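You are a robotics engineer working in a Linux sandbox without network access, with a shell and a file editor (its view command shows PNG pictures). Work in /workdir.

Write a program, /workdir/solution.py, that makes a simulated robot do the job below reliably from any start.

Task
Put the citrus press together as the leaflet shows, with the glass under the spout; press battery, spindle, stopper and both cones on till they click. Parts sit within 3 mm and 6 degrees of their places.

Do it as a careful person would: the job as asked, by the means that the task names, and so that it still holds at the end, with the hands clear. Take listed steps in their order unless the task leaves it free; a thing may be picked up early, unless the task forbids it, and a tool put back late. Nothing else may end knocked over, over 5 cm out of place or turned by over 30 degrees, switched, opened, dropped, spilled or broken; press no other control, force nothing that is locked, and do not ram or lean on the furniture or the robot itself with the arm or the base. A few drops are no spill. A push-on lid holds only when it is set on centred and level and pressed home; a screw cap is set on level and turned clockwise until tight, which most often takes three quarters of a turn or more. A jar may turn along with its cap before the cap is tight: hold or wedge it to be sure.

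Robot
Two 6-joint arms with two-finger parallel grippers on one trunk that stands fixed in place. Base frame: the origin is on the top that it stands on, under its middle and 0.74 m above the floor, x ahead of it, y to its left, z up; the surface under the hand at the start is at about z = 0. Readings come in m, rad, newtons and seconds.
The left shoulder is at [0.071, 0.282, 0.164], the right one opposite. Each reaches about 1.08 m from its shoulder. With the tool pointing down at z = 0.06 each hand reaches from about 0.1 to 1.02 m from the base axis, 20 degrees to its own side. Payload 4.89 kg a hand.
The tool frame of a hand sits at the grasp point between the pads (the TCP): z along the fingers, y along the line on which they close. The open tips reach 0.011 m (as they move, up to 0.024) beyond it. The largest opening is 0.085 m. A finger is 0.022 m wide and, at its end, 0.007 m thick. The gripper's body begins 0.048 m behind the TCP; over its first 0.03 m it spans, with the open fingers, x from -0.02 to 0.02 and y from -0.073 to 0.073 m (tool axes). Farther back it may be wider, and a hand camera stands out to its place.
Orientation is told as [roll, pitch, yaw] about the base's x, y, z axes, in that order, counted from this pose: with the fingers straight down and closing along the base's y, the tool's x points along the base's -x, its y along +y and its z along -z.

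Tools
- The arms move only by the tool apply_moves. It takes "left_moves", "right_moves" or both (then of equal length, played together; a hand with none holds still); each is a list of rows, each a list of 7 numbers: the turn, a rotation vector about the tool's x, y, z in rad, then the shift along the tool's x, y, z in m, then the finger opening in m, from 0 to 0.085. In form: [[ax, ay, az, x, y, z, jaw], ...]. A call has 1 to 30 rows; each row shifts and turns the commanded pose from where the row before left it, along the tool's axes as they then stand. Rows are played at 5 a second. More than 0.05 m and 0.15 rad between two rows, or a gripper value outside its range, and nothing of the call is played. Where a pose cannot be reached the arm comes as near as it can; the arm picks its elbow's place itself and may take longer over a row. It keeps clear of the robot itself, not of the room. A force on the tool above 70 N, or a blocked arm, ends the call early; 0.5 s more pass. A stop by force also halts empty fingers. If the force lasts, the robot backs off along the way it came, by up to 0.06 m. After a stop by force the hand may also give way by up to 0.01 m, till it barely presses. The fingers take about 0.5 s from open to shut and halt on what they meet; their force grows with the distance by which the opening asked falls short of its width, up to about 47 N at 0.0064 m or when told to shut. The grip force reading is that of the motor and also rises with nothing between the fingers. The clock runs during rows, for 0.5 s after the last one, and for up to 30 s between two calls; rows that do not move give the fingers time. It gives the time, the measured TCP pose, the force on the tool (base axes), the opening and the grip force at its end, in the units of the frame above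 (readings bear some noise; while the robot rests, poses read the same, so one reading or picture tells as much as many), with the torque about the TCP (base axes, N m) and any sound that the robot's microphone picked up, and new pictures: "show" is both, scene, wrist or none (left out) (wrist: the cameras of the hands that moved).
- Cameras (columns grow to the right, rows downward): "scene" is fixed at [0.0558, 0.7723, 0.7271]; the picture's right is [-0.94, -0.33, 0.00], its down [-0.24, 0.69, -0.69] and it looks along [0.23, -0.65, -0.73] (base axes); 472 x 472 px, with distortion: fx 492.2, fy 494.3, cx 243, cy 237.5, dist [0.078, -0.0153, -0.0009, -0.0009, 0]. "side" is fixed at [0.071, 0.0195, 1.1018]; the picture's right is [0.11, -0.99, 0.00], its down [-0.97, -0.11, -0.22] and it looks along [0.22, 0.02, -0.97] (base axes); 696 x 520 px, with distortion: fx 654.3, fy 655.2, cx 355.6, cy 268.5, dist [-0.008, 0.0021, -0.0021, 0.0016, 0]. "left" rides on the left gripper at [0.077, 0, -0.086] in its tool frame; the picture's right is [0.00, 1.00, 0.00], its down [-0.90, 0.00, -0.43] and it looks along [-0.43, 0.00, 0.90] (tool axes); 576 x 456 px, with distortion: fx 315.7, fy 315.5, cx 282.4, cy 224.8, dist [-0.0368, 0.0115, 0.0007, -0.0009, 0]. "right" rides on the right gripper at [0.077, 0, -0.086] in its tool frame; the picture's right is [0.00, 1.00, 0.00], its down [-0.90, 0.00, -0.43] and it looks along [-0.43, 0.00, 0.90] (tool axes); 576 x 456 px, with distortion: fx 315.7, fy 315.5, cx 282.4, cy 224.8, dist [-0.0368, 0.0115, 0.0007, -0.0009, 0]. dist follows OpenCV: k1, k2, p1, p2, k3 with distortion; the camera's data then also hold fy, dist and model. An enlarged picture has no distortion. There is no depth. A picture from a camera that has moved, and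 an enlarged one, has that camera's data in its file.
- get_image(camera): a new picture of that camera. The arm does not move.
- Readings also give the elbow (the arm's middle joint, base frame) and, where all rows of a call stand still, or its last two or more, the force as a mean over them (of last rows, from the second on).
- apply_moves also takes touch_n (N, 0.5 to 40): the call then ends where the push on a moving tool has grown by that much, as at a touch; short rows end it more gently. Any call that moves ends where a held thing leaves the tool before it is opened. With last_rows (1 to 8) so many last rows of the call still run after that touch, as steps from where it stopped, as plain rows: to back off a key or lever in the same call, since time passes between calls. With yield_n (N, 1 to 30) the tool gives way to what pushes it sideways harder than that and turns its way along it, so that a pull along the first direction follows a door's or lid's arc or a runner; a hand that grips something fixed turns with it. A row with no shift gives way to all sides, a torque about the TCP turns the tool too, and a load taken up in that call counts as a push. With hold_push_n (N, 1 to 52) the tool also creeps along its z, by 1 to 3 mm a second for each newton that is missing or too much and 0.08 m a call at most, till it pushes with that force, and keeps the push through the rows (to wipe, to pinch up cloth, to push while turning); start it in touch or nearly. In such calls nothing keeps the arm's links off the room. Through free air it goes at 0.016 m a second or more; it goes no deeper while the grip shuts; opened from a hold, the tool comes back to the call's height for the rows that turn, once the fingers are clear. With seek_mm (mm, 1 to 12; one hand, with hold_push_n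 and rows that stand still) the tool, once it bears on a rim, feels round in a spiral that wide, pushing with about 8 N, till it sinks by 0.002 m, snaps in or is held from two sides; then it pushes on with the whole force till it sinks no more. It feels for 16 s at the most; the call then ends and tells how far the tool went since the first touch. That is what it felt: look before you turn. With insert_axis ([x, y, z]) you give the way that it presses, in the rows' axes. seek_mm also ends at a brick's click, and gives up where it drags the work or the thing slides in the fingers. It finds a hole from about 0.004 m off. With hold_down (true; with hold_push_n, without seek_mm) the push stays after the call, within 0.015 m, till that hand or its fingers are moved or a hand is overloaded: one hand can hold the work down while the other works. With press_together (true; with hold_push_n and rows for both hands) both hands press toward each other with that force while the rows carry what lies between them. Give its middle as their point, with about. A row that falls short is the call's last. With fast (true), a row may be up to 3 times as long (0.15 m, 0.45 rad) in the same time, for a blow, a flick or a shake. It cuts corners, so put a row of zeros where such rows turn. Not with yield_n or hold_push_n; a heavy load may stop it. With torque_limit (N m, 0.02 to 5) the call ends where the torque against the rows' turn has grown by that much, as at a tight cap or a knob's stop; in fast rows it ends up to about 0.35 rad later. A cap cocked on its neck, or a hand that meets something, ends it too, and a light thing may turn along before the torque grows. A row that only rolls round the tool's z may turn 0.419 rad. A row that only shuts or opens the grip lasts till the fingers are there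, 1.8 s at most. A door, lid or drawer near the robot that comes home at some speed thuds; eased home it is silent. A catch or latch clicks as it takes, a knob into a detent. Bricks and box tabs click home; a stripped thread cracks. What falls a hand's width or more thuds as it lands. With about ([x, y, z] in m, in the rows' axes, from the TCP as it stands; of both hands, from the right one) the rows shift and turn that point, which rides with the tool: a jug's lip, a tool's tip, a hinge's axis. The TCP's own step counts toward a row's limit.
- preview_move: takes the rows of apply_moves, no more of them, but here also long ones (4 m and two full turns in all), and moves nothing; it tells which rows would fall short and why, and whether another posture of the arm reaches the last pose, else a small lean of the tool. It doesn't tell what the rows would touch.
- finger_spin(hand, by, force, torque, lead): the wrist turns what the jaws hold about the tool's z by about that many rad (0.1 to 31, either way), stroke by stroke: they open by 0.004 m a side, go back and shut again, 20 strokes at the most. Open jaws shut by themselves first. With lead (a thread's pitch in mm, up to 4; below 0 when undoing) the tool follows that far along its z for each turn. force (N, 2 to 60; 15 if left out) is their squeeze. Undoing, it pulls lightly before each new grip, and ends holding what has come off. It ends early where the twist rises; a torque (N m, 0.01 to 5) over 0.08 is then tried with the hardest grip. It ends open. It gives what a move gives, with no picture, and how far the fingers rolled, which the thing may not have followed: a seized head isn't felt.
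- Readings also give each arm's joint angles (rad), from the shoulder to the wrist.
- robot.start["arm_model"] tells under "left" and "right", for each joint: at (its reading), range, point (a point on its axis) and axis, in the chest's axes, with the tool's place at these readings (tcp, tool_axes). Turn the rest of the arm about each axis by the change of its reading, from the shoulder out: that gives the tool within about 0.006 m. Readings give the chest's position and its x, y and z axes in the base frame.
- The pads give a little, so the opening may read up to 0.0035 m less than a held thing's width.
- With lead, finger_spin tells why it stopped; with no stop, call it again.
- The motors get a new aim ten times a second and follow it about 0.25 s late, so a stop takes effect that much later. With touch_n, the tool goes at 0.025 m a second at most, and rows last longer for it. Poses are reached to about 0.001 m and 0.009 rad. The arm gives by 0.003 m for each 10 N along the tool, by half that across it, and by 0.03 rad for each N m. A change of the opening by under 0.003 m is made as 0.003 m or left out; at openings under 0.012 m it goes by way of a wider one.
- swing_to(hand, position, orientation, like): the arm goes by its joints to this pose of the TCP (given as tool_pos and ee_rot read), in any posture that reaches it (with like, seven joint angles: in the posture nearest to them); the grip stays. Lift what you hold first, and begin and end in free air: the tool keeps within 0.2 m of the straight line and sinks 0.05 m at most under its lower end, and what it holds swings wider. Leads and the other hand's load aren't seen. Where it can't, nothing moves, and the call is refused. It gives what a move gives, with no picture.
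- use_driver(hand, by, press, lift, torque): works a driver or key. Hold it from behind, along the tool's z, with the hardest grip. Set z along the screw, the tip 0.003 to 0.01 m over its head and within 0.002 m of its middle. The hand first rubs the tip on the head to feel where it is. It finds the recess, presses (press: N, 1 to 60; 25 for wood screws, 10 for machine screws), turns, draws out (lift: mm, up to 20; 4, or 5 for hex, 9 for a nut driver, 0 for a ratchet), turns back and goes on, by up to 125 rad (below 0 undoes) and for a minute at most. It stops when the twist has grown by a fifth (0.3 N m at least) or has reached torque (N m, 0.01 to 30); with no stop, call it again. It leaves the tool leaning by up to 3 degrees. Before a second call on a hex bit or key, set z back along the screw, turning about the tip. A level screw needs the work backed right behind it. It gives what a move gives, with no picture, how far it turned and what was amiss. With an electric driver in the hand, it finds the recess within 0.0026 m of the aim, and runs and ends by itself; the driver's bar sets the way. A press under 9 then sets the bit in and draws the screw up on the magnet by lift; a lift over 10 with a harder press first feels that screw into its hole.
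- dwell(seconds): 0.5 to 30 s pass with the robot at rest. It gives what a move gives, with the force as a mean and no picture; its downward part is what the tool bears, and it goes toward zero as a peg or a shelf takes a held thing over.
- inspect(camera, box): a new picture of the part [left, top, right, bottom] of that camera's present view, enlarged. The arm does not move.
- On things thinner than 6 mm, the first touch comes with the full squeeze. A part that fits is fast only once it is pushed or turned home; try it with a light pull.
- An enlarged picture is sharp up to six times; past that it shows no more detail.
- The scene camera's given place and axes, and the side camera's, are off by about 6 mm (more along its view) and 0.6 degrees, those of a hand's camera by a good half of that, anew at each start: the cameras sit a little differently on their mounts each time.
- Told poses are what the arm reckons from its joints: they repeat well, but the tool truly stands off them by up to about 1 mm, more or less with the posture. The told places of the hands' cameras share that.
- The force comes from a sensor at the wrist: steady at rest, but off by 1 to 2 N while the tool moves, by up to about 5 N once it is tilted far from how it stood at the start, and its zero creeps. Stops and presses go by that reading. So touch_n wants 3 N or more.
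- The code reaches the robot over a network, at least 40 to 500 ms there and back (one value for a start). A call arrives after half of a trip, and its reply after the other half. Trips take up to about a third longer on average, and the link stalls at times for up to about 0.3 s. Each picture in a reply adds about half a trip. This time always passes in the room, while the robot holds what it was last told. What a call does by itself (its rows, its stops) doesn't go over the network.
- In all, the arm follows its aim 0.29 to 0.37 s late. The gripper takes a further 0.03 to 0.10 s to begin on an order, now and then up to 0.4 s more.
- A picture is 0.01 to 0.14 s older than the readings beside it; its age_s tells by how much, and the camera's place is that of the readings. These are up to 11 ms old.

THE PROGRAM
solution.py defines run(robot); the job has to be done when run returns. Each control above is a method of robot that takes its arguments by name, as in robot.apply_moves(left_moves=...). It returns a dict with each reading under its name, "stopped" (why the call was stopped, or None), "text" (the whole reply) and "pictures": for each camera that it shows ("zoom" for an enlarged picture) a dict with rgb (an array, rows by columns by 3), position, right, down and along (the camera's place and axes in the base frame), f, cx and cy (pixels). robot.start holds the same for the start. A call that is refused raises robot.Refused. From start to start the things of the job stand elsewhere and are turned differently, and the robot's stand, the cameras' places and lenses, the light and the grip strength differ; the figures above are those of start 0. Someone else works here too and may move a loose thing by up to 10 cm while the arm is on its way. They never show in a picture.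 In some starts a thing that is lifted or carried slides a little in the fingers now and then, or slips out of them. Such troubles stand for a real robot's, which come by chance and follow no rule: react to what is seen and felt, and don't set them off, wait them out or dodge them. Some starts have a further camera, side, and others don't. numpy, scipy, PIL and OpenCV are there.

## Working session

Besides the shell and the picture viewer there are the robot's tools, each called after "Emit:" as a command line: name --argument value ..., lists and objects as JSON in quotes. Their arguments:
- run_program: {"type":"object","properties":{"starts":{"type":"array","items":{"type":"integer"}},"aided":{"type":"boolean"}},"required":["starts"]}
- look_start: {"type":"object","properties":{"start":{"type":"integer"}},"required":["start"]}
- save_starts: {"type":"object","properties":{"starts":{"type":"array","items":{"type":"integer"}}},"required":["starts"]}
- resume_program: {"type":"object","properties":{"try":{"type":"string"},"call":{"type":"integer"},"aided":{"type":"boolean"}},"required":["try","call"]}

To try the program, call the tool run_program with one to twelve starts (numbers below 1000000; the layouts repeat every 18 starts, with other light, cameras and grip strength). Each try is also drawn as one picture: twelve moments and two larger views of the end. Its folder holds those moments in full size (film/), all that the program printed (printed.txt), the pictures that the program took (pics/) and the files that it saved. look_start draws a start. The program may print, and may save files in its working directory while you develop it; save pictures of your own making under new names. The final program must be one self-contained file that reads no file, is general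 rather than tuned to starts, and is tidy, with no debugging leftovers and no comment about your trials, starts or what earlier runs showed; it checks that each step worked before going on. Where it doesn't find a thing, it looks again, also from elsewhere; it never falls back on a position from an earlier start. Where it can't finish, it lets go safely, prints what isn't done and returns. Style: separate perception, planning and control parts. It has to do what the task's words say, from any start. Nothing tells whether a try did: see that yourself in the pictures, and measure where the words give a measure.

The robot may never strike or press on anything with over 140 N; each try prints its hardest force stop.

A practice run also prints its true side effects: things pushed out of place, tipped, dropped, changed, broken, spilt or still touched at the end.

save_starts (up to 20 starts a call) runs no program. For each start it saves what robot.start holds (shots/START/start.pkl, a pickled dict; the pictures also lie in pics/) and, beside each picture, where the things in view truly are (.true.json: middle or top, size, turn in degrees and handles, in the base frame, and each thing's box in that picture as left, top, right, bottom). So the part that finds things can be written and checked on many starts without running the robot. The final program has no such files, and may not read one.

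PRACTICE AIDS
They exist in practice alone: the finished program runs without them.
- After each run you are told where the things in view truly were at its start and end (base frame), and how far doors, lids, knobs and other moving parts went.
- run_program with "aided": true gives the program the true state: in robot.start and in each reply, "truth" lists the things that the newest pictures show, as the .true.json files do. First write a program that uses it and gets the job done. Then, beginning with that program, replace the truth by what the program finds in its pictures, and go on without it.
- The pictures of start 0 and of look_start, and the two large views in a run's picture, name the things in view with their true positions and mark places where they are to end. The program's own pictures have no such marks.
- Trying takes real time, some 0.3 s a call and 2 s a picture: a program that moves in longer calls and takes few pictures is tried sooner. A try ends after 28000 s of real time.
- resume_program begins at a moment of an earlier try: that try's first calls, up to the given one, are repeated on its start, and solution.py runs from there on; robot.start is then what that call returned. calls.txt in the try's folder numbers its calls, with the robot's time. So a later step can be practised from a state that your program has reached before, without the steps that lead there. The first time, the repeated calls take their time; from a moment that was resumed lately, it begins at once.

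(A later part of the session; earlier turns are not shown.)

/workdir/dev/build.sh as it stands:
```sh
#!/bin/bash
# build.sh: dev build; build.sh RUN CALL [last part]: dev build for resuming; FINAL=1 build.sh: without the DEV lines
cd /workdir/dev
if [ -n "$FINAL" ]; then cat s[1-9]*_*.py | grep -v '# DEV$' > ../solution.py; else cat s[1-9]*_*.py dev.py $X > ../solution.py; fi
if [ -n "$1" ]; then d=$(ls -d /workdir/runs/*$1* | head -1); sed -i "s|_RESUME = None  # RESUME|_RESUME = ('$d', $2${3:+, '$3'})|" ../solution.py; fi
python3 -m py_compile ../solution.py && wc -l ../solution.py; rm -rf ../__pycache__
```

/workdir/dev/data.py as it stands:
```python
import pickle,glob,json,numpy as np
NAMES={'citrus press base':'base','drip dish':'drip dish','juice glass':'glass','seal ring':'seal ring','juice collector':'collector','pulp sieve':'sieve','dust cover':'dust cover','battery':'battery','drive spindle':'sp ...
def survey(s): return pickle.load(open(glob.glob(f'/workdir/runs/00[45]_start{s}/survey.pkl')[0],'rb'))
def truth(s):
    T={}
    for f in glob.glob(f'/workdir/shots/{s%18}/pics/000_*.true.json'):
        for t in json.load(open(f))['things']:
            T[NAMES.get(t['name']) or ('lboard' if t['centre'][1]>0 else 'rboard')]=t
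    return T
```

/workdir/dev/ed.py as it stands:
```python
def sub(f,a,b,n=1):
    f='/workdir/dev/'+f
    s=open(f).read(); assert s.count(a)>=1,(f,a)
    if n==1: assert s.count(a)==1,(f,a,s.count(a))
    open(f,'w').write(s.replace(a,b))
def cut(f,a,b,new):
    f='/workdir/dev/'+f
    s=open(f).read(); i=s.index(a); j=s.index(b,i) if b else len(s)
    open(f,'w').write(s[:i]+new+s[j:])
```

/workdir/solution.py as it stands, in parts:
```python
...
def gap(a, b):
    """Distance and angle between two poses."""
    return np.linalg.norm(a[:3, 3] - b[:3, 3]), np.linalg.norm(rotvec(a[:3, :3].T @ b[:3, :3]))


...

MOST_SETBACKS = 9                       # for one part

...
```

```bash
cd /workdir; cat runs/023_start48/log.txt | cut -c1-170; ls runs/023_start48/*.jpg
```

```text
 197     0 ===== battery
 197     0 ===== drip dish
 197     0 ===== glass
 197     0 ===== spindle
 197     0 ===== seal ring
 197     0 @
 204   499 close look 0.75 [208.5 288.    5.3] tilt 19.1 yaw 0.1 d[ 0.3 -0.2  0.2] r[ 0.   0.8 -0. ]
 204   499 plan left 6.8 w7 open 21 tilt 23/42 seat
 207   508 pre-grasp 0.78 d[-0.   0.2  0.1] r[-0.  -0.   0.1]
 211   516 @
 214   521 in hand 0.45 75 d[ 1.9 -0.3  0.2] r[-0.1  0.7 -0.1]
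 214   521 base 0.85 54 d[-0.5  0.7 -0.1] r[ 0.   0.  -0.3]
 217   526 in hand 0.46 76 d[ 0.4 -0.  -0.3] r[-0.2  0.5 -0.1]
 217   526 base 0.80 120 d[ 0.   0.1 -0.2] r[0.  0.  0.3]
 219   532 touch at [ 0.46 -0.14  0.49] force [ 0.2 -1.1  0.1]
 224   539 base 0.76 177 d[-0.2 -0.3 -0.2] r[0. 0. 0.]
 231   554 @
 237   564 base 0.79 285 d[ 0.3 -0.1 -0.3] r[0.  0.  0.1]
 237   564 seated 0.78 [ 0.2  0.2 98.8] tilt 0.1 yaw 0.0
 237   564 ===== collector
 237   564 @
 243   576 close look 0.83 [396.1 254.6   8.5] tilt 0.0 yaw 179.0 d[0.5 0.4 0.6] r[0.  0.  0.1]
 243   576 plan left 0.6 w3 open 20 tilt 0/0 seat
 246   583 pre-grasp 0.81 d[-0.2 -1.4 -0.1] r[-0.   0.  -0.2]
 250   592 @
 253   599 in hand 0.73 160 d[-0.5  0.5  0.2] r[-0.1 -0.1 -0.3]
 253   599 base 0.62 160 d[0.3 0.5 0.3] r[ 0.   0.  -0.3]
 256   605 in hand 0.74 157 d[ 0.  0. -0.] r[-0.  0.  0.]
 256   605 base 0.60 267 d[-0.3 -0.   0.2] r[0.  0.  0.1]
 258   609 touch at [-0.09 -0.18 -0.15] force [ 0.6 -0.8  0.5]
 260   613 @
 266   622 base 0.60 243 d[ 0.1 -0.3 -0.6] r[0.  0.  0.1]
 266   622 seated 0.75 [ -0.1   0.1 100. ] tilt 0.2 yaw -0.3
 267   627 real time 132.18
runs/023_start48/v001_204_seal_ring_look.jpg
runs/023_start48/v002_204_seal_ring_look.jpg
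runs/023_start48/v003_207_seal_ring_pre.jpg
runs/023_start48/v004_214_seal_ring_hover.jpg
runs/023_start48/v005_217_seal_ring_hover.jpg
runs/023_start48/v006_224_seal_ring_centre.jpg
runs/023_start48/v007_237_seal_ring_seated.jpg
runs/023_start48/v008_237_seal_ring_seated.jpg
runs/023_start48/v009_243_collector_look.jpg
runs/023_start48/v010_243_collector_look.jpg
runs/023_start48/v011_246_collector_pre.jpg
runs/023_start48/v012_253_collector_hover.jpg
runs/023_start48/v013_256_collector_hover.jpg
runs/023_start48/v014_266_collector_seated.jpg
runs/023_start48/v015_266_collector_seated.jpg
```

```bash
cd /workdir; dev/build.sh; ls runs/019_start47 | grep -v jpg; head -c 600 runs/019_start47/printed.txt
```

```text
2268 ../solution.py
calls.txt
film
film.png
kept.pkl
log.txt
pics
printed.txt
solution.py
states.pkl
trace.txt
spindle: it has slid in the fingers
The press is put together.
```

Emit:
run_program --starts '[54,55,56,57,58,59]'

```text
start 54: the program ran to its end; ended at 1009 s after 537 calls; force stops 0; side effects: none; picture: runs/024_start54/film.png
truly, at the start (base frame, m): citrus press base middle [0.329, 0.014, 0.053], turned -7.0 degrees; drip dish middle [0.242, -0.261, 0.015], turned 147.0 degrees; juice glass middle [0.441, -0.306, 0.044], turned -12.0 degrees; seal ring middle [0.215, 0.329, 0.011], turned 4.0 degrees; juice collector middle [0.385, 0.251, 0.025], turned 179.0 degrees; pulp sieve middle [0.361, 0.415, 0.022], turned -14.0 degrees; dust cover middle [0.393, -0.17, 0.039], turned -87.0 degrees; battery middle [0.243, -0.358, 0.018], turned 102.0 degrees; drive spindle middle [0.403, 0.171, 0.016], turned 16.0 degrees; spout stopper middle [0.231, 0.206, 0.02], turned -63.0 degrees; small cone middle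 [0.214, -0.151, 0.027], turned 98.0 degrees; large cone middle [0.352, -0.334, 0.032], turned -99.0 degrees; citrus press leaflet middle [0.609, 0.02, 0.133], turned -93.0 degrees; citrus press parts board middle [0.345, 0.307, 0.011], turned -91.0 degrees
truly, at the end (base frame, m): citrus press base middle [0.329, 0.014, 0.053], turned -8.0 degrees; drip dish middle [0.407, 0.003, 0.019], turned 144.0 degrees; juice glass middle [0.408, 0.004, 0.051], turned 8.0 degrees; seal ring middle [0.308, 0.016, 0.105], turned -8.0 degrees; juice collector middle [0.323, 0.013, 0.117], turned -9.0 degrees; pulp sieve middle [0.306, 0.014, 0.134], turned -75.0 degrees; dust cover middle [0.307, 0.015, 0.168], turned -48.0 degrees; battery middle [0.233, 0.026, 0.047], turned 172.0 degrees; drive spindle middle [0.308, 0.016, 0.119], turned -49.0 degrees; spout stopper middle [0.386, 0.003, 0.115], turned -118.0 degrees; small cone middle [0.308, 0.016, 0.145], turned 126.0 degrees; large cone middle [0.308, 0.016, 0.153], turned -33.0 degrees
drip dish: stopped in row 3 (right hand): the held thing left the tool; the commanded pose is now the
seal ring: it has slid in the fingers
stopper: it sits askew
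stopper: it sits askew
The press is put together.

start 55: the program ran to its end; ended at 915 s after 410 calls; force stops 1, the hardest at 70 N; side effects: none; picture: runs/024_start55/film.png
truly, at the start (base frame, m): citrus press base middle [0.325, 0.033, 0.053], turned -167.0 degrees; drip dish middle [0.293, -0.297, 0.015], turned 75.0 degrees; juice glass middle [0.422, -0.375, 0.044], turned -23.0 degrees; seal ring middle [0.252, 0.217, 0.013], turned 5.0 degrees; juice collector middle [0.375, 0.241, 0.025], turned -101.0 degrees; pulp sieve middle [0.352, 0.405, 0.022], turned -87.0 degrees; dust cover middle [0.405, -0.173, 0.039], turned -92.0 degrees; battery middle [0.197, -0.347, 0.016], turned 178.0 degrees; drive spindle middle [0.227, 0.363, 0.016], turned -124.0 degrees; spout stopper middle [0.244, 0.169, 0.02], turned 50.0 degrees; small cone middle [0.239, -0.189, 0.027], turned 168.0 degrees; large cone middle [0.438, -0.274, 0.032], turned -98.0 degrees; citrus press leaflet middle [0.611, 0.083, 0.133], turned -85.0 degrees; citrus press parts board middle [0.338, 0.302, 0.011], turned -88.0 degrees; citrus press parts board middle [0.34, -0.257, 0.004], turned -92.0 degrees
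truly, at the end (base frame, m): citrus press base middle [0.325, 0.034, 0.053], turned -168.0 degrees; drip dish middle [0.248, 0.019, 0.019], turned 90.0 degrees; juice glass middle [0.247, 0.017, 0.051], turned 29.0 degrees; seal ring middle [0.345, 0.038, 0.105], turned -36.0 degrees; juice collector middle [0.328, 0.034, 0.117], turned -167.0 degrees; pulp sieve middle [0.344, 0.036, 0.134], turned -142.0 degrees; dust cover middle [0.345, 0.037, 0.168], turned -70.0 degrees; battery middle [0.42, 0.054, 0.047], turned 12.0 degrees; drive spindle middle [0.346, 0.038, 0.119], turned 45.0 degrees; spout stopper middle [0.267, 0.02, 0.115], turned -12.0 degrees; small cone middle [0.346, 0.038, 0.145], turned -171.0 degrees; large cone middle [0.346, 0.038, 0.153], turned -59.0 degrees
drip dish: it met something on its way in
drip dish: it has slid in the fingers
drip dish: it is no longer in the hand
The press is put together.

start 56: the program ran to its end; ended at 929 s after 443 calls; force stops 0; side effects: none; picture: runs/024_start56/film.png
truly, at the start (base frame, m): citrus press base middle [0.303, -0.091, 0.053], turned -92.0 degrees; drip dish middle [0.249, -0.386, 0.015], turned -171.0 degrees; juice glass middle [0.357, -0.493, 0.044], turned -9.0 degrees; seal ring middle [0.207, 0.077, 0.012], turned -97.0 degrees; juice collector middle [0.378, 0.137, 0.025], turned 179.0 degrees; pulp sieve middle [0.385, 0.276, 0.022], turned -91.0 degrees; dust cover middle [0.402, -0.291, 0.039], turned -90.0 degrees; battery middle [0.453, -0.47, 0.018], turned -47.0 degrees; drive spindle middle [0.261, 0.17, 0.016], turned 94.0 degrees; spout stopper middle [0.285, 0.254, 0.02], turned 92.0 degrees; small cone middle [0.261, -0.305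, 0.027], turned 85.0 degrees; large cone middle [0.359, -0.406, 0.032], turned -24.0 degrees; citrus press leaflet middle [0.595, -0.113, 0.133], turned -94.0 degrees; citrus press parts board middle [0.34, -0.377, 0.004], turned -90.0 degrees; citrus press parts board middle [0.338, 0.193, 0.011], turned -91.0 degrees
truly, at the end (base frame, m): citrus press base middle [0.303, -0.091, 0.053], turned -92.0 degrees; drip dish middle [0.299, -0.17, 0.019], turned 134.0 degrees; juice glass middle [0.301, -0.17, 0.051], turned 92.0 degrees; seal ring middle [0.304, -0.07, 0.105], turned -143.0 degrees; juice collector middle [0.302, -0.087, 0.117], turned -93.0 degrees; pulp sieve middle [0.303, -0.07, 0.134], turned -145.0 degrees; dust cover middle [0.303, -0.07, 0.168], turned -49.0 degrees; battery middle [0.306, 0.006, 0.047], turned 88.0 degrees; drive spindle middle [0.303, -0.07, 0.119], turned 55.0 degrees; spout stopper middle [0.298, -0.15, 0.115], turned 75.0 degrees; small cone middle [0.303, -0.07, 0.145], turned 99.0 degrees; large cone middle [0.303, -0.07, 0.153], turned 47.0 degrees
drip dish: it isn't where it was
seal ring: it has slid in the fingers
seal ring: there is no way on with this grasp
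seal ring: it has slid in the fingers
The press is put together.

start 57: the program ran to its end; ended at 1119 s after 488 calls; force stops 0; side effects: none; picture: runs/024_start57/film.png
truly, at the start (base frame, m): citrus press base middle [0.317, -0.087, 0.053], turned -86.0 degrees; drip dish middle [0.245, -0.425, 0.015], turned -81.0 degrees; juice glass middle [0.447, -0.443, 0.044], turned -91.0 degrees; seal ring middle [0.277, 0.317, 0.013], turned 17.0 degrees; juice collector middle [0.382, 0.152, 0.025], turned 180.0 degrees; pulp sieve middle [0.408, 0.32, 0.022], turned 101.0 degrees; dust cover middle [0.402, -0.291, 0.039], turned -90.0 degrees; battery middle [0.227, -0.296, 0.018], turned 173.0 degrees; drive spindle middle [0.279, 0.235, 0.016], turned -99.0 degrees; spout stopper middle [0.269, 0.157, 0.02], turned 164.0 degrees; small cone middle [0.301, -0.261, 0.027], turned -63.0 degrees; large cone middle [0.365, -0.392, 0.032], turned -90.0 degrees; citrus press leaflet middle [0.623, -0.082, 0.133], turned -88.0 degrees; citrus press parts board middle [0.34, 0.207, 0.011], turned -90.0 degrees
truly, at the end (base frame, m): citrus press base middle [0.317, -0.087, 0.053], turned -86.0 degrees; drip dish middle [0.324, -0.166, 0.019], turned 148.0 degrees; juice glass middle [0.324, -0.167, 0.051], turned -4.0 degrees; seal ring middle [0.316, -0.066, 0.105], turned -24.0 degrees; juice collector middle [0.317, -0.083, 0.117], turned -86.0 degrees; pulp sieve middle [0.41, 0.319, 0.022], turned 101.0 degrees; dust cover middle [0.402, -0.291, 0.039], turned -90.0 degrees; battery middle [0.31, 0.01, 0.047], turned 95.0 degrees; drive spindle middle [0.316, -0.066, 0.119], turned 33.0 degrees; spout stopper middle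 [0.33, -0.168, 0.033], turned -116.0 degrees; small cone middle [0.301, -0.261, 0.027], turned -63.0 degrees; large cone middle [0.365, -0.392, 0.032], turned -90.0 degrees
stopper: it isn't where it was
stopper: it isn't in its seat
stopper: it isn't to be seen
stopper: it isn't where it was
stopper: it isn't to be seen
stopper: there is no way to take it
stopper: there is no way to take it
stopper: it isn't where it was
stopper: it isn't to be seen
stopper: it isn't where it was
Not put on: stopper, sieve, small cone, large cone, dust cover

start 58: the program ran to its end; ended at 928 s after 507 calls; force stops 0; side effects: none; picture: runs/024_start58/film.png
truly, at the start (base frame, m): citrus press base middle [0.278, -0.084, 0.053], turned -79.0 degrees; drip dish middle [0.218, -0.402, 0.015], turned -90.0 degrees; juice glass middle [0.427, -0.462, 0.042], turned 32.0 degrees; seal ring middle [0.158, 0.295, 0.01], turned 155.0 degrees; juice collector middle [0.332, 0.152, 0.025], turned 180.0 degrees; pulp sieve middle [0.404, 0.306, 0.022], turned -126.0 degrees; dust cover middle [0.335, -0.288, 0.039], turned 92.0 degrees; battery middle [0.27, -0.473, 0.018], turned 44.0 degrees; drive spindle middle [0.447, 0.031, 0.008], turned 133.0 degrees; spout stopper middle [0.243, 0.252, 0.02], turned 172.0 degrees; small cone middle [0.229, -0.304, 0.027], turned -127.0 degrees; large cone middle [0.315, -0.392, 0.032], turned -90.0 degrees; citrus press leaflet middle [0.565, -0.004, 0.133], turned -92.0 degrees; citrus press parts board middle [0.29, 0.207, 0.011], turned -90.0 degrees; citrus press parts board middle [0.29, -0.377, 0.004], turned -90.0 degrees
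truly, at the end (base frame, m): citrus press base middle [0.277, -0.084, 0.053], turned -80.0 degrees; drip dish middle [0.291, -0.162, 0.019], turned -75.0 degrees; juice glass middle [0.292, -0.161, 0.051], turned 101.0 degrees; seal ring middle [0.273, -0.063, 0.105], turned 154.0 degrees; juice collector middle [0.275, -0.08, 0.117], turned -79.0 degrees; pulp sieve middle [0.272, -0.063, 0.134], turned 69.0 degrees; dust cover middle [0.273, -0.062, 0.168], turned 135.0 degrees; battery middle [0.26, 0.012, 0.047], turned 100.0 degrees; drive spindle middle [0.273, -0.063, 0.119], turned 120.0 degrees; spout stopper middle [0.287, -0.142, 0.115], turned 92.0 degrees; small cone middle [0.273, -0.063, 0.145], turned -127.0 degrees; large cone middle [0.273, -0.063, 0.153], turned -34.0 degrees
battery: it isn't where it was
drip dish: it has slid in the fingers
drip dish: it doesn't go in
drip dish: it met something on its way in
drip dish: it doesn't go in
spindle: it has slid in the fingers
seal ring: it has slid in the fingers
stopper: it has slid in the fingers
sieve: it has slid in the fingers
sieve: it sits askew
The press is put together.

start 59: the program ran to its end; ended at 207 s after 110 calls; force stops 0; side effects: none; picture: runs/024_start59/film.png
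truly, at the start (base frame, m): citrus press base middle [0.273, -0.115, 0.053], turned 165.0 degrees; drip dish middle [0.242, -0.454, 0.015], turned 23.0 degrees; juice glass middle [0.452, -0.537, 0.044], turned -123.0 degrees; seal ring middle [0.447, -0.015, 0.005], turned -26.0 degrees; juice collector middle [0.381, 0.102, 0.025], turned -180.0 degrees; pulp sieve middle [0.408, 0.256, 0.022], turned -5.0 degrees; dust cover middle [0.402, -0.36, 0.039], turned 119.0 degrees; battery middle [0.252, -0.536, 0.018], turned -165.0 degrees; drive spindle middle [0.211, 0.255, 0.014], turned -171.0 degrees; spout stopper middle [0.207, 0.025, 0.012], turned -140.0 degrees; small cone middle [0.219, -0.316, 0.027], turned -33.0 degrees; large cone middle [0.344, -0.486, 0.032], turned 180.0 degrees; citrus press parts board middle [0.34, 0.157, 0.011], turned -90.0 degrees; citrus press leaflet middle [0.606, -0.173, 0.133], turned -85.0 degrees
truly, at the end (base frame, m): citrus press base middle [0.273, -0.115, 0.053], turned 165.0 degrees; drip dish middle [0.242, -0.454, 0.015], turned 23.0 degrees; juice glass middle [0.452, -0.537, 0.044], turned -123.0 degrees; seal ring middle [0.447, -0.015, 0.005], turned -26.0 degrees; juice collector middle [0.381, 0.102, 0.025], turned -180.0 degrees; pulp sieve middle [0.408, 0.256, 0.022], turned -5.0 degrees; dust cover middle [0.402, -0.36, 0.039], turned 119.0 degrees; battery middle [0.367, -0.14, 0.047], turned -15.0 degrees; drive spindle middle [0.211, 0.255, 0.014], turned -171.0 degrees; spout stopper middle [0.207, 0.025, 0.012], turned -140.0 degrees; small cone middle [0.219, -0.316, 0.027], turned -33.0 degrees; large cone middle [0.344, -0.486, 0.032], turned 180.0 degrees
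drip dish: the arm fell short
drip dish: the arm fell short
drip dish: the arm fell short
drip dish: the arm fell short
drip dish: the arm fell short
drip dish: the arm fell short
drip dish: the arm fell short
drip dish: the arm fell short
drip dish: the arm fell short
drip dish: the arm fell short
Not put on: drip dish, glass, spindle, seal ring, collector, stopper, sieve, small cone, large cone, dust cover
```

```bash
cd /workdir; grep -v ' @$' runs/024_start59/log.txt | cut -c1-150 | tail -32; tail -22 runs/024_start59/trace.txt | cut -c1-260
```

```text
  45    67 large cone 0.66 [ 345.5 -485.6    5.8] tilt 0.0 yaw 0.0
  45    67 battery 0.56 [ 221.7 -536.4   16.9] tilt 90.0 yaw 3.5
  45    67 seal ring 0.69 [447.1 -14.1   0.2] tilt 0.0 yaw -0.0
  45    67 stopper 0.60 [207.4  25.6  -0.1] tilt 0.0 yaw -0.0
  45    67 collector 0.70 [397.6 102.7   8.7] tilt 0.0 yaw -179.8
  45    67 sieve 0.62 [407.4 256.5   8.2] tilt 0.0 yaw 0.0
  45    67 drip dish 0.59 [ 243.6 -453.8    5.8] tilt 0.0 yaw 0.0
  45    67 dust cover 0.55 [ 403.4 -359.7    7.2] tilt 0.0 yaw -0.0
  45    67 spindle 0.43 [232.2 274.8  22.9] tilt 108.4 yaw 27.0
  45    67 glass 0.52 [ 453.2 -536.3    7.5] tilt 0.0 yaw -0.0
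  51   107 close look 0.73 [ 220.4 -538.8   15.9] tilt 90.0 yaw 3.4 d[-1.4 -2.4 -0.9] r[-0. -0.  0.]
  51   107 plan right 3.3 w40 open 55 tilt 40/50 seat
  54   114 pre-grasp 0.66 d[-1.7  1.   0.2] r[ 0.  -0.  -0.1]
  58   121 new plan right 2.4 w40 open 55 tilt 40/50 seat
  61   128 in hand 0.59 75 d[0.4 0.5 0. ] r[-0.1  0.1  0.2]
  61   128 base 0.63 152 d[-1.   0.2 -0.2] r[0. 0. 0.]
  64   132 in hand 0.53 78 d[ 0.2 -0.  -0.1] r[ 0.1  0.6 -0.1]
  64   132 base 0.59 252 d[-0.2  0.1 -0.1] r[0. 0. 0.]
  66   134 touch at [-0.65  0.26 28.34] force [ 1.6 -1.4  0.2]
  67   141 seek at [ 0.85 -0.44 -0.36] True
  69   144 ===== drip dish
  73   151 SETBACK the arm fell short
  77   157 SETBACK the arm fell short
  81   163 SETBACK the arm fell short
  85   169 SETBACK the arm fell short
  89   174 SETBACK the arm fell short
  93   180 SETBACK the arm fell short
  97   186 SETBACK the arm fell short
 101   192 SETBACK the arm fell short
 105   198 SETBACK the arm fell short
 109   204 SETBACK the arm fell short
 110   207 real time 334.67
82 right 4 {} jaw 85.0 open 85.1 grip 0 pos [ 246.  -468.4  129.7] err [-0.21  0.06 -0.99] F [-0.4 -0.9  0.7] 
83 right 2 {} jaw 85.0 open 85.1 grip 0 pos [ 246.  -468.3  129.7] err [-0.21  0.16 -0.99] F [-0.5 -0.7  0.5] 
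85 right 29 {} jaw 85.0 open 85.1 grip 0 pos [ 242.3 -463.4  126.5] err [ -8.78 -22.55  -4.19] F [-0.2 -0.6  0.3] 
86 right 4 {} jaw 85.0 open 85.1 grip 0 pos [ 245.9 -468.6  130.9] err [-0.31 -0.14  0.21] F [-0.2 -0.6  0.3] 
87 right 2 {} jaw 85.0 open 85.1 grip 0 pos [ 245.8 -468.7  130.8] err [-0.41 -0.24  0.11] F [-0.6 -0.7  0.6] 
89 right 29 {} jaw 85.0 open 85.1 grip 0 pos [ 242.7 -463.9  126.9] err [ -8.38 -23.05  -3.79] F [ 0.2 -0.8  0.6] 
90 right 4 {} jaw 85.0 open 85.1 grip 0 pos [ 245.8 -468.7  130.3] err [-0.41 -0.24 -0.39] F [-0.2 -1.   0.7] 
91 right 2 {} jaw 85.0 open 85.1 grip 0 pos [ 245.6 -468.7  130.3] err [-0.61 -0.24 -0.39] F [-0.3 -0.8  0.7] 
93 right 29 {} jaw 85.0 open 85.1 grip 0 pos [ 242.4 -463.6  127.7] err [ -8.68 -22.75  -2.99] F [-0.1 -0.6  0.2] 
94 right 4 {} jaw 85.0 open 85.1 grip 0 pos [ 246.7 -468.1  130.1] err [ 0.49  0.36 -0.59] F [-0.8 -0.8  0.1] 
95 right 2 {} jaw 85.0 open 85.1 grip 0 pos [ 246.4 -468.3  130.1] err [ 0.19  0.16 -0.59] F [-0.7 -0.9  0.3] 
97 right 29 {} jaw 85.0 open 85.1 grip 0 pos [ 242.3 -463.6  126.9] err [ -8.78 -22.75  -3.79] F [-0.1 -1.2  0.5] 
98 right 4 {} jaw 85.0 open 85.1 grip 0 pos [ 246.5 -468.5  130.2] err [ 0.29 -0.04 -0.49] F [-0.2 -0.9  0.3] 
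99 right 2 {} jaw 85.0 open 85.1 grip 0 pos [ 246.5 -468.4  130.2] err [ 0.29  0.06 -0.49] F [-0.5 -0.7  0. ] 
101 right 29 {} jaw 85.0 open 85.1 grip 0 pos [ 243.2 -463.8  127.3] err [ -7.88 -22.95  -3.39] F [ 0.4 -1.5  0.4] 
102 right 4 {} jaw 85.0 open 85.1 grip 0 pos [ 245.6 -468.   130.6] err [-0.61  0.46 -0.09] F [-0.2 -0.8  0.4] 
103 right 2 {} jaw 85.0 open 85.1 grip 0 pos [ 245.6 -468.   130.6] err [-0.61  0.46 -0.09] F [-0.3 -0.9  0.2] 
105 right 29 {} jaw 85.0 open 85.1 grip 0 pos [ 241.8 -464.   126.9] err [ -9.28 -23.15  -3.79] F [ 0.4 -0.8  0.6] 
106 right 4 {} jaw 85.0 open 85.1 grip 0 pos [ 246.5 -467.9  130.5] err [ 0.29  0.56 -0.19] F [ 0.  -0.7  0.3] 
107 right 2 {} jaw 85.0 open 85.1 grip 0 pos [ 246.5 -467.9  130.5] err [ 0.29  0.56 -0.19] F [-0.1 -0.4 -0.2] 
109 right 29 {} jaw 85.0 open 85.1 grip 0 pos [ 243.  -463.7  127.1] err [ -8.08 -22.85  -3.59] F [ 0.3 -0.7  0.6] 
110 right 12 {} jaw 85.0 open 85.1 grip 0 pos [ 359.8 -284.1  577.4] err [-2.02  2.   -0.16] F [-0.2  0.4 -0.8] 
```

```bash
cd /workdir; sed -n '/===== stopper/,$p' runs/024_start57/log.txt | cut -c1-150 | head -70
```

```text
 269   582 ===== stopper
 269   582 @
 275   594 close look 0.03 [273.5 158.7   9.3] tilt 0.0 yaw -0.0 d[4.8 1.8 0.8] r[ 0.  0. -0.]
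 275   594 SETBACK it isn't where it was
 275   594 @
 284   609 search 0.40 [286.8 152.3   2.1] tilt 0.0 yaw -0.0
 284   609 @
 290   621 close look 0.47 [290.  152.5   1. ] tilt 11.6 yaw -0.1 d[ 3.2  0.2 -1.1] r[  1.1 -11.6   0. ]
 290   621 plan right 1.2 w20 open 35 tilt 12/0 seat
 293   629 pre-grasp 0.36 d[1.5 0.7 0.1] r[ 0.  0. -0.]
 297   637 @
 300   641 in hand 0.46 67 d[0.7 0.6 0.7] r[-0.1 -1.4 -0. ]
 300   641 base 0.59 81 d[ 0.  -0.1  0.9] r[0.  0.  0.1]
 300   641 collector 0.65 96 d[-0.1  0.2 -0.2] r[-0.   0.  -0.1]
 303   646 in hand 0.49 65 d[-0.2  0.1  0.2] r[-0.3 -0.4 -0. ]
 303   646 base 0.61 135 d[-0.  -0.2  0.2] r[ 0.   0.  -0.1]
 303   646 collector 0.63 124 d[-0.1  0.4 -0.5] r[ 0.  -0.  -0.1]
 305   650 touch at [ 0.23 -0.02 -0.37] force [ 1.1 -0.1 -0.3]
 306   651 press 15 at [ 1.33 -0.02 -0.67] force [1.4 1.4 3.9] False
 307   654 press 25 at [ 2.03 -1.52 -2.47] force [0.8 0.4 4.6] False
 308   656 press 34 at [ 1.93  0.38 -4.77] force [ 1.2 -0.3  3.4] False
 310   660 @
 316   672 base 0.46 142 d[ 0.3  0.2 -0.7] r[ 0.   0.  -0.2]
 316   672 seated 0.02 [ 79.2   0.4 104.2] tilt 0.0 yaw 0.0
 316   672 SETBACK it isn't in its seat
 316   672 @
 325   689 search 0.22 [328.5 -73.  107.1] tilt 63.4 yaw 149.1
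 325   689 SETBACK it isn't to be seen
 325   689 @
 363   757 base 0.48 [315.1 -65.8   0.6] tilt 0.0 yaw -85.6
 363   757 stopper 0.32 [ 329.4 -167.8   10.1] tilt 0.0 yaw -0.0
 363   757 @
 369   796 close look 0.19 [ 329.  -167.6   12. ] tilt 0.0 yaw -0.0 d[-0.4  0.2  1.8] r[-0. -0.  0.]
 369   796 SETBACK it isn't where it was
 369   796 @
 378   810 search 0.26 [311.9 -69.5 103.6] tilt 19.5 yaw 59.8
 378   810 SETBACK it isn't to be seen
 378   810 @
 416   876 base 0.50 [315.2 -65.7   1.4] tilt 0.0 yaw -85.5
 416   876 stopper 0.34 [ 331.7 -168.4   10.9] tilt 6.9 yaw 120.0
 416   876 dust cover 0.33 [ 401.7 -290.6    8.8] tilt 0.0 yaw 150.0
 416   876 @
 422   916 close look 0.44 [ 329.5 -167.9   12.4] tilt 0.0 yaw 120.2 d[-2.1  0.5  1.6] r[ 2.1  6.5 -0. ]
 422   916 SETBACK there is no way to take it
 422   916 @
 428   958 close look 0.32 [ 329.3 -167.8   12.2] tilt 0.0 yaw 120.2 d[-0.2  0.1 -0.3] r[0. 0. 0.]
 428   958 SETBACK there is no way to take it
 428   958 @
 434   995 close look 0.19 [ 329.1 -167.7   12.1] tilt 0.0 yaw 120.2 d[-0.2  0.1 -0.1] r[-0.  0. -0.]
 434   995 SETBACK it isn't where it was
 434   995 @
 443  1010 search 0.27 [328.8 -74.1 106.9] tilt 63.8 yaw 149.5
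 443  1010 SETBACK it isn't to be seen
 443  1010 @
 481  1075 base 0.46 [315.5 -66.    1.2] tilt 0.0 yaw -85.5
 481  1075 stopper 0.32 [ 329.7 -167.3   10.5] tilt 0.0 yaw -89.9
 481  1075 dust cover 0.33 [ 402.  -291.     9.6] tilt 0.0 yaw 150.0
 481  1075 @
 487  1113 close look 0.15 [ 329.3 -167.8   12.3] tilt 0.0 yaw -89.9 d[-0.4 -0.5  1.8] r[ 0.  0. -0.]
 487  1113 SETBACK it isn't where it was
 488  1118 real time 1313.27
```

```bash
cd /workdir; cat dev/vm.py | head -30; ls runs/024_start57/*.jpg | sed -n '/stopper/p' | head -24; sed -n '/^29[0-9] /p;/^30[0-9] /p' runs/024_start57/trace.txt | cut -c1-220
```

```text
# vm.py RUN first last | RUN n n n ... : montage of debug pictures
import sys,glob,os
from PIL import Image,ImageDraw
import numpy as np
d=glob.glob(f'/workdir/runs/*{sys.argv[1]}*')[-1];fs=sorted(glob.glob(d+'/v*.jpg'));sel=[]
for a in sys.argv[2:]:
    if a[0].isdigit():
        lo,hi=(a.split('-')*2)[:2];sel+=[f for f in fs if int(lo)<=int(os.path.basename(f)[1:4])<=int(hi)]
    else: sel+=[f for f in fs if a in os.path.basename(f)]
n=len(sel);cols=min(n,2) if n<=4 else 3 if n<=9 else 4 if n<=16 else 5;w=576 if cols<3 else 1500//cols;h=w*456//576
M=Image.new('RGB',(w*cols,h*((n+cols-1)//cols)))
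for k,f in enumerate(sel):
    a=np.asarray(Image.open(f))/255.;im=Image.fromarray((255*a**0.8).astype(np.uint8));im.thumbnail((w,h));ImageDraw.Draw(im).text((3,3),os.path.basename(f)[:-4],fill=(255,255,0));M.paste(im,(k%cols*w,k//cols*h))
M.save('/tmp/m.png')
runs/024_start57/v048_275_stopper_look.jpg
runs/024_start57/v049_275_stopper_look.jpg
runs/024_start57/v050_284_stopper_search.jpg
runs/024_start57/v051_284_stopper_search.jpg
runs/024_start57/v052_284_stopper_search.jpg
runs/024_start57/v053_290_stopper_look.jpg
runs/024_start57/v054_290_stopper_look.jpg
runs/024_start57/v055_293_stopper_pre.jpg
runs/024_start57/v056_300_stopper_hover.jpg
runs/024_start57/v057_303_stopper_hover.jpg
runs/024_start57/v058_316_stopper_seated.jpg
runs/024_start57/v059_316_stopper_seated.jpg
runs/024_start57/v060_325_stopper_search.jpg
runs/024_start57/v061_325_stopper_search.jpg
runs/024_start57/v062_325_stopper_search.jpg
runs/024_start57/v063_369_stopper_look.jpg
runs/024_start57/v064_369_stopper_look.jpg
runs/024_start57/v065_378_stopper_search.jpg
runs/024_start57/v066_378_stopper_search.jpg
runs/024_start57/v067_378_stopper_search.jpg
runs/024_start57/v068_422_stopper_look.jpg
runs/024_start57/v069_422_stopper_look.jpg
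runs/024_start57/v070_428_stopper_look.jpg
runs/024_start57/v071_428_stopper_look.jpg
291 right 18 {} jaw 35.0 open 35.3 grip 0 pos [274.1 150.1  80.4] err [ 0.58 -0.79 -0.93] F [ 0.8  0.6 -0.1] 
292 right 2 {} jaw 35.0 open 35.3 grip 0 pos [274.  150.2  80.4] err [ 0.48 -0.69 -0.93] F [0.9 0.1 0. ] 
294 right 9 {'touch_n': 6.0} jaw 35.0 open 35.3 grip 0 pos [284.2 152.6  37.9] err [0.2  0.13 0.57] F [0.9 0.4 0.4] 
295 right 2 {} jaw 10.0 open 21.1 grip 46 pos [284.  152.7  37.7] err [0.   0.23 0.37] F [0.9 0.8 0.3] 
296 right 3 {} jaw 10.0 open 21.1 grip 46 pos [283.9 152.5  60.3] err [-0.1   0.03  0.97] F [0.5 0.8 0.4] 
297 right 4 {} jaw 10.0 open 21.1 grip 46 pos [274.9 150.8 103.8] err [-0.08 -0.78  0.39] F [ 0.4  0.6 -0.1] 
298 right 9 {} jaw 10.0 open 21.1 grip 46 pos [ 324.1 -169.8  211.7] err [0.54 0.91 1.05] F [ 1.3 -0.2  0.3] 
299 right 2 {} jaw 10.0 open 21.1 grip 46 pos [ 324.1 -169.7  211.4] err [0.54 1.01 0.75] F [1.5 0.3 0. ] 
301 right 11 {'touch_n': 6.0} jaw 10.0 open 21.1 grip 46 pos [ 321.3 -148.7  162.8] err [-1.43 -0.13  0.28] F [0.5 0.7 0.3] 
302 right 2 {} jaw 10.0 open 21.1 grip 46 pos [ 321.5 -148.8  162.9] err [-1.23 -0.23  0.38] F [0.6 0.4 0.4] 
304 right 2 {'touch_n': 6.0} jaw 10.0 open 21.1 grip 45 pos [ 322.7 -145.1  154.7] err [ 0.33 -0.62 -0.17] F [ 0.6  0.2 -0.5] 
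305 right 7 {'touch_n': 6} jaw 10.0 open 21.1 grip 46 pos [ 322.6 -144.5  142.5] err [ 0.23 -0.02  7.63] F [ 1.1 -0.1 -0.3] {'stopped': 'stopped in row 7 (right hand): touch'}
306 right 5 {'touch_n': 15} jaw 10.0 open 21.1 grip 46 pos [ 323.7 -144.5  142.2] err [1.1  0.   9.58] F [1.4 1.4 3.9] {'stopped': 'stopped in row 5 (right hand): touch'}
307 right 7 {'touch_n': 25} jaw 10.0 open 20.8 grip 45 pos [ 324.4 -146.   140.4] err [ 0.7  -1.5  11.28] F [0.8 0.4 4.6] {'stopped': 'stopped in row 7 (right hand): touch'}
308 right 8 {'touch_n': 34} jaw 10.0 open 18.9 grip 35 pos [ 324.3 -144.1  138.1] err [-0.1   1.9  12.13] F [ 1.2 -0.3  3.4] {'stopped': 'stopped in row 8 (right hand): touch'}
309 right 2 {} jaw 28.0 open 28.5 grip 0 pos [ 323.2 -144.7  137. ] err [-1.1 -0.6 -1.1] F [ 0.3  0.3 -0.3] 
```

```bash
cd /workdir; python3 dev/vm.py 024_start57 50-61
```

```text
(no output)
```

View /tmp/m.png

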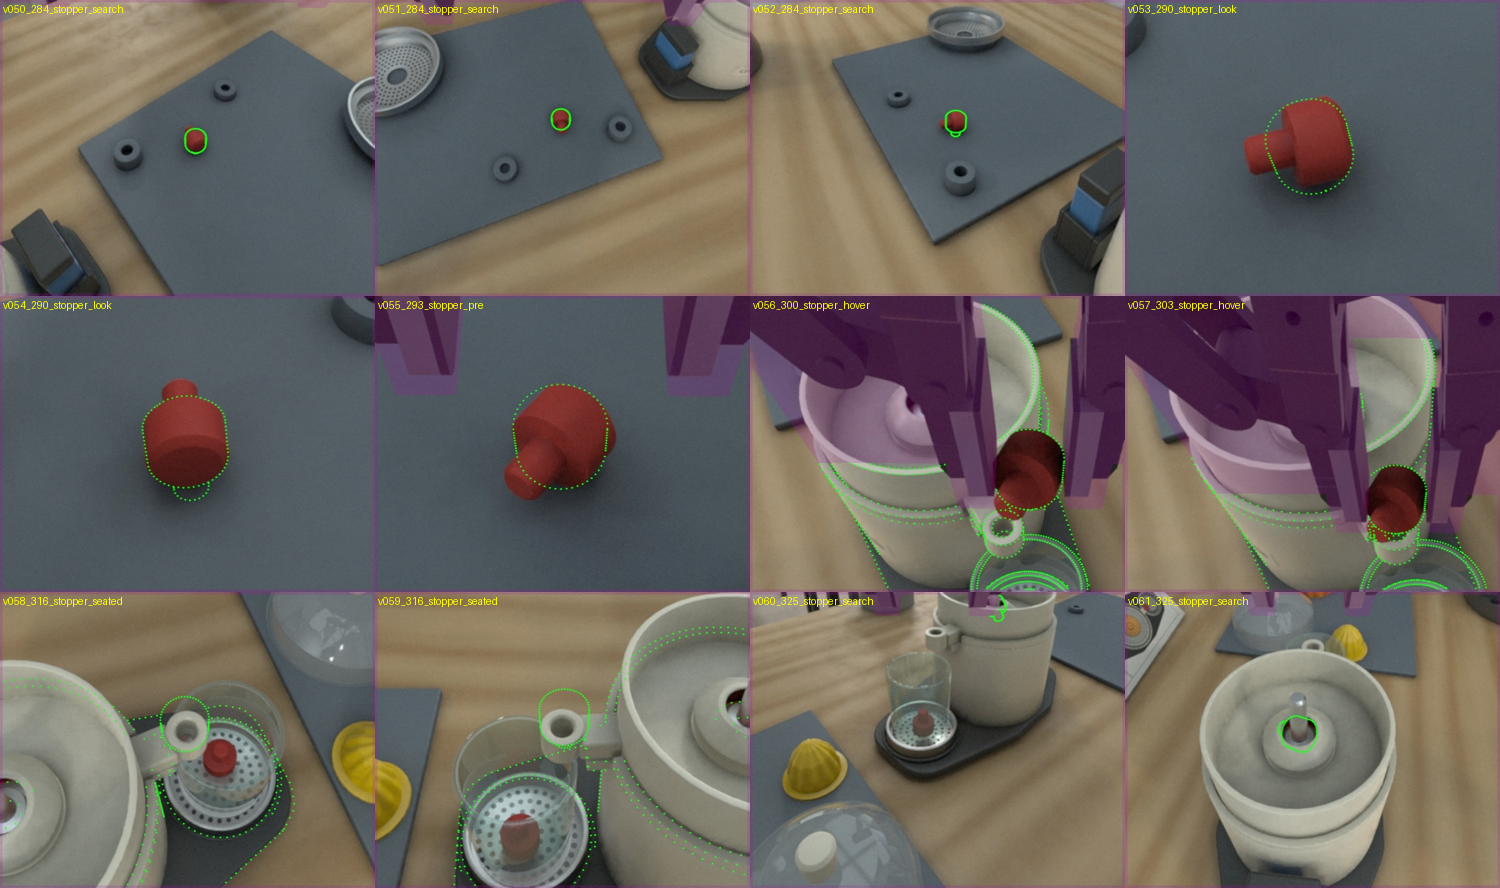

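```bash
cd /workdir; sed -n '70,76p' runs/024_start59/calls.txt | cut -c1-300; cat dev/load.py; sed -n '/^7[0-9] /p' runs/024_start59/trace.txt | cut -c1-220
```

```text
70 148.1 s apply_moves
71 149.2 s apply_moves
72 149.3 s inspect
73 150.9 s apply_moves
74 154.0 s apply_moves
75 155.1 s apply_moves
76 155.2 s inspect
import sys,types,pickle,time
def load(*files):
    m=types.ModuleType('sol');sys.modules['sol']=m
    for f in files: exec(compile(open('/workdir/dev/'+f).read(),f,'exec'),m.__dict__)
    return m
import glob,os
M=load(*[os.path.basename(f) for f in sorted(glob.glob('/workdir/dev/s[1-9]*_*.py'))])
globals().update({k:v for k,v in M.__dict__.items() if not k.startswith('__')})
from data import *
np.set_printoptions(precision=2,suppress=True,linewidth=170)
def survey_views(s):
    mounts={h:Mount() for h in HANDS};V=[];out=pickle.load(open('/workdir/dev/mounts.pkl','rb'))
    for d in survey(s): v=View(d['p'],mounts[d['h']],d['T'],[(finger_shape(d['jaw']),d['T'])]);v.h=d['h'];V.append(v)
    for h in HANDS: mounts[h].pose=CAMERA_MOUNT@out[s,h,'tool',0][0]
    return V
M.log=M.snap=M.keep=M.change=M.where=M.show_transfer=lambda *a,**k:None
def draw(v,things,col=(0,255,0),im=None):
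    im=v.rgb.copy() if im is None else im
    for sh,T in things:
        for p in v.outline(sh,T,max(0.0015,sh.radius/40)).pixels: cv2.circle(im,(int(p[0]*8),int(p[1]*8)),5,col,-1,cv2.LINE_AA,3)
    return im
ORDER=['small cone','large cone','battery','seal ring','stopper','collector','sieve','drip dish','dust cover','S','spindle','glass']
SC={}
def survey_world(s,fresh=False):
    fn=f'/tmp/world{s}.pkl'
    w=World()
    if os.path.exists(fn) and not fresh: w.__dict__.update(pickle.load(open(fn,'rb')));return w
    V=survey_views(s);w.base=find_base(V).pose
    known=w.press();w.boards=find_boards(V,known);w.leaflet=find_leaflet(V,known);known.append((LEAFLET,w.leaflet))
    for n in ORDER:
        if n=='S': w.sockets=find_sockets(V,known,w.boards);known+=[(SOCKET,p) for p in w.sockets];continue
        f=find_part(PART[n],V,known);w.loose[n]=f.pose;SC[n]=round(f.score*100);known.append((PART[n].shape,w.loose[n]))
    w.right_end=min(-0.58,find_right_end(V)+0.012,min(b[1,3] for b in w.boards)-0.36)
    pickle.dump(w.__dict__,open(fn,'wb'));return w
def start_of(s): return pickle.load(open(f'/workdir/shots/{s%18}/start.pkl','rb'))
def unpickle(f):
    out=[]
    with open(f,'rb') as h:
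        try:
            while True: out.append(pickle.load(h))
        except (EOFError,pickle.UnpicklingError): return out
def rundir(run): return sorted(glob.glob(f'/workdir/runs/*{run}*'))[0]
def kept(run,label='',calls=(0,9999)):
    K=[k for k in unpickle(rundir(run)+'/kept.pkl') if label in k['label'] and calls[0]<=k['call']<=calls[1]]
    for k in K:
        V=[]
        for d in k['views']:
            m=Mount();m.pose=d['mount']
            V.append(View(dict(rgb=cv2.imdecode(d['png'],1),f=d['f'],cx=d['c'][0],cy=d['c'][1]),m,d['tool'],[]));V[-1].open_area=cv2.imdecode(d['open'],0)
        k['views']=V
    return K
def state(run,call):
    st=[s for s in unpickle(rundir(run)+'/states.pkl') if s['call']<=call][-1];w=World();w.__dict__.update(st['world']);return w,Planner(w,st['start']),st
def where(p): return "%s tilt %.1f yaw %.1f" % (p[:3, 3] / MM, np.degrees(angle_between(p[:3, 2], Z)), np.degrees(heading(p[:3, 0])))
def show(ims,cols=2,f='/tmp/m.png'):
    ims=[i[::-1,::-1] for i in ims]
    while len(ims)%cols: ims.append(0*ims[0])
    cv2.imwrite(f,np.vstack([np.hstack(ims[i:i+cols]) for i in range(0,len(ims),cols)])[...,::-1])
70 right 10 {} jaw 85.0 open 85.1 grip 0 pos [ 246.5 -468.2  130.4] err [ 0.29  0.26 -0.29] F [-0.1 -0.7  0.3] 
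71 right 2 {} jaw 85.0 open 85.1 grip 0 pos [ 246.5 -468.1  130.3] err [ 0.29  0.36 -0.39] F [-0.3 -1.   0.7] 
73 right 29 {} jaw 85.0 open 85.1 grip 0 pos [ 242.2 -463.6  127.5] err [ -8.88 -22.75  -3.19] F [ 0.  -1.2  0.5] 
74 right 4 {} jaw 85.0 open 85.1 grip 0 pos [ 245.5 -468.5  130.8] err [-0.71 -0.04  0.11] F [-0.5 -0.4  0.7] 
75 right 2 {} jaw 85.0 open 85.1 grip 0 pos [ 245.5 -468.5  130.8] err [-0.71 -0.04  0.11] F [-0.7 -0.7  0.6] 
77 right 29 {} jaw 85.0 open 85.1 grip 0 pos [ 242.1 -463.5  127. ] err [ -8.98 -22.65  -3.69] F [ 0.  -0.4  0.4] 
78 right 4 {} jaw 85.0 open 85.1 grip 0 pos [ 246.4 -468.6  130.1] err [ 0.19 -0.14 -0.59] F [-0.4 -0.5  0.2] 
79 right 2 {} jaw 85.0 open 85.1 grip 0 pos [ 246.3 -468.6  130.1] err [ 0.09 -0.14 -0.59] F [-0.2 -0.5  0.3] 
```

```bash
cd /workdir/dev; python3 - <<'E'
from ed import *
sub('dev.py','''def where(p)''','''    if not reply["stopped"] and gap(arm.aim, arm.pose)[0] > 0.012: print("   TEXT", reply["text"][:900].replace("\\n", " | "), "ROWS", np.array(rows)[:6].round(3).tolist(), file=_TR)
def where(p)''')
E
cd ..; dev/build.sh 024_start59 69 "drip dish"; sed -i 's/^MOST_SETBACKS = 9 /MOST_SETBACKS = 1 /' solution.py
```

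```text
2269 ../solution.py
```

Emit:
resume_program --try "024_start59" --call 69

```text
start 59: the program ran to its end; ended at 160 s after 9 calls; force stops 0; side effects: none; picture: runs/025_start59/film.png
truly, at the start (base frame, m): citrus press base middle [0.273, -0.115, 0.053], turned 165.0 degrees; drip dish middle [0.242, -0.454, 0.015], turned 23.0 degrees; juice glass middle [0.452, -0.537, 0.044], turned -123.0 degrees; seal ring middle [0.447, -0.015, 0.005], turned -26.0 degrees; juice collector middle [0.381, 0.102, 0.025], turned -180.0 degrees; pulp sieve middle [0.408, 0.256, 0.022], turned -5.0 degrees; dust cover middle [0.402, -0.36, 0.039], turned 119.0 degrees; battery middle [0.252, -0.536, 0.018], turned -165.0 degrees; drive spindle middle [0.211, 0.255, 0.014], turned -171.0 degrees; spout stopper middle [0.207, 0.025, 0.012], turned -140.0 degrees; small cone middle [0.219, -0.316, 0.027], turned -33.0 degrees; large cone middle [0.344, -0.486, 0.032], turned 180.0 degrees; citrus press parts board middle [0.34, 0.157, 0.011], turned -90.0 degrees; citrus press leaflet middle [0.606, -0.173, 0.133], turned -85.0 degrees
truly, at the end (base frame, m): citrus press base middle [0.273, -0.115, 0.053], turned 165.0 degrees; drip dish middle [0.242, -0.454, 0.015], turned 23.0 degrees; juice glass middle [0.452, -0.537, 0.044], turned -123.0 degrees; seal ring middle [0.447, -0.015, 0.005], turned -26.0 degrees; juice collector middle [0.381, 0.102, 0.025], turned -180.0 degrees; pulp sieve middle [0.408, 0.256, 0.022], turned -5.0 degrees; dust cover middle [0.402, -0.36, 0.039], turned 119.0 degrees; battery middle [0.367, -0.14, 0.047], turned -15.0 degrees; drive spindle middle [0.211, 0.255, 0.014], turned -171.0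 degrees; spout stopper middle [0.207, 0.025, 0.012], turned -140.0 degrees; small cone middle [0.219, -0.316, 0.027], turned -33.0 degrees; large cone middle [0.344, -0.486, 0.032], turned 180.0 degrees
drip dish: the arm fell short
drip dish: the arm fell short
Not put on: drip dish
```

```bash
cd /workdir; grep TEXT runs/025_start59/trace.txt | head -1
```

```text
   TEXT time: 151.0 | left_tool_pos: [0.3607, 0.2856, 0.5778] | left_ee_rot: [0.0, -0.003, -0.004] | left_force: [-0.2, -0.3, 0.0] | left_torque: [0.05, -0.04, -0.03] | left_opening: 0.0851 | left_grip_force: 0.0 | left_joint angles: [0.002, -0.253, 0.0, 1.152, 0.901, 1.571, -0.002] | left_elbow: [-0.046, 0.413, 0.575] | right_tool_pos: [0.2422, -0.4638, 0.1271] | right_ee_rot: [0.208, -0.272, 1.3] | right_force: [0.1, -0.9, 0.5] | right_torque: [0.09, 0.01, 0.0] | right_opening: 0.0851 | right_grip_force: 0.1 | right_joint angles: [-1.089, -0.681, 0.0, 2.525, 1.503, 1.541, -2.423] | right_elbow: [-0.0579, -0.18, 0.4941] | right hand out of reach, approached as far as the arm can: row 4 (row 4: the arm would meet the robot's body; short by 0.002 m and 0.122 rad) | right joints allow a turn about the tool's z of: [0.0, -0.524] | chest position: [-0.0001, -0.0001, 0.1641] | chest axes: [[1.0, 0.0, 0.0], [0.0, 1.0, 0.0], [0.0, 0.0, 1.0]] ROWS [[-0.024, 0.016, 0.14, -0.001, 0.001, 0.002, 0.085], [-0.02, 0.02, 0.14, -0.001, 0.001, 0.002, 0.085], [-0.016, 0.024, 0.14, -0.001, 0.001, 0.002, 0.085], [-0.011, 0.026, 0.14, -0.001, 0.001, 0.001, 0.085], [-0.006, 0.027, 0.14, -0.001, 0.001, 0.001, 0.085], [-0.001, 0.028, 0.14, -0.0, 0.001, 0.001, 0.085]]
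```

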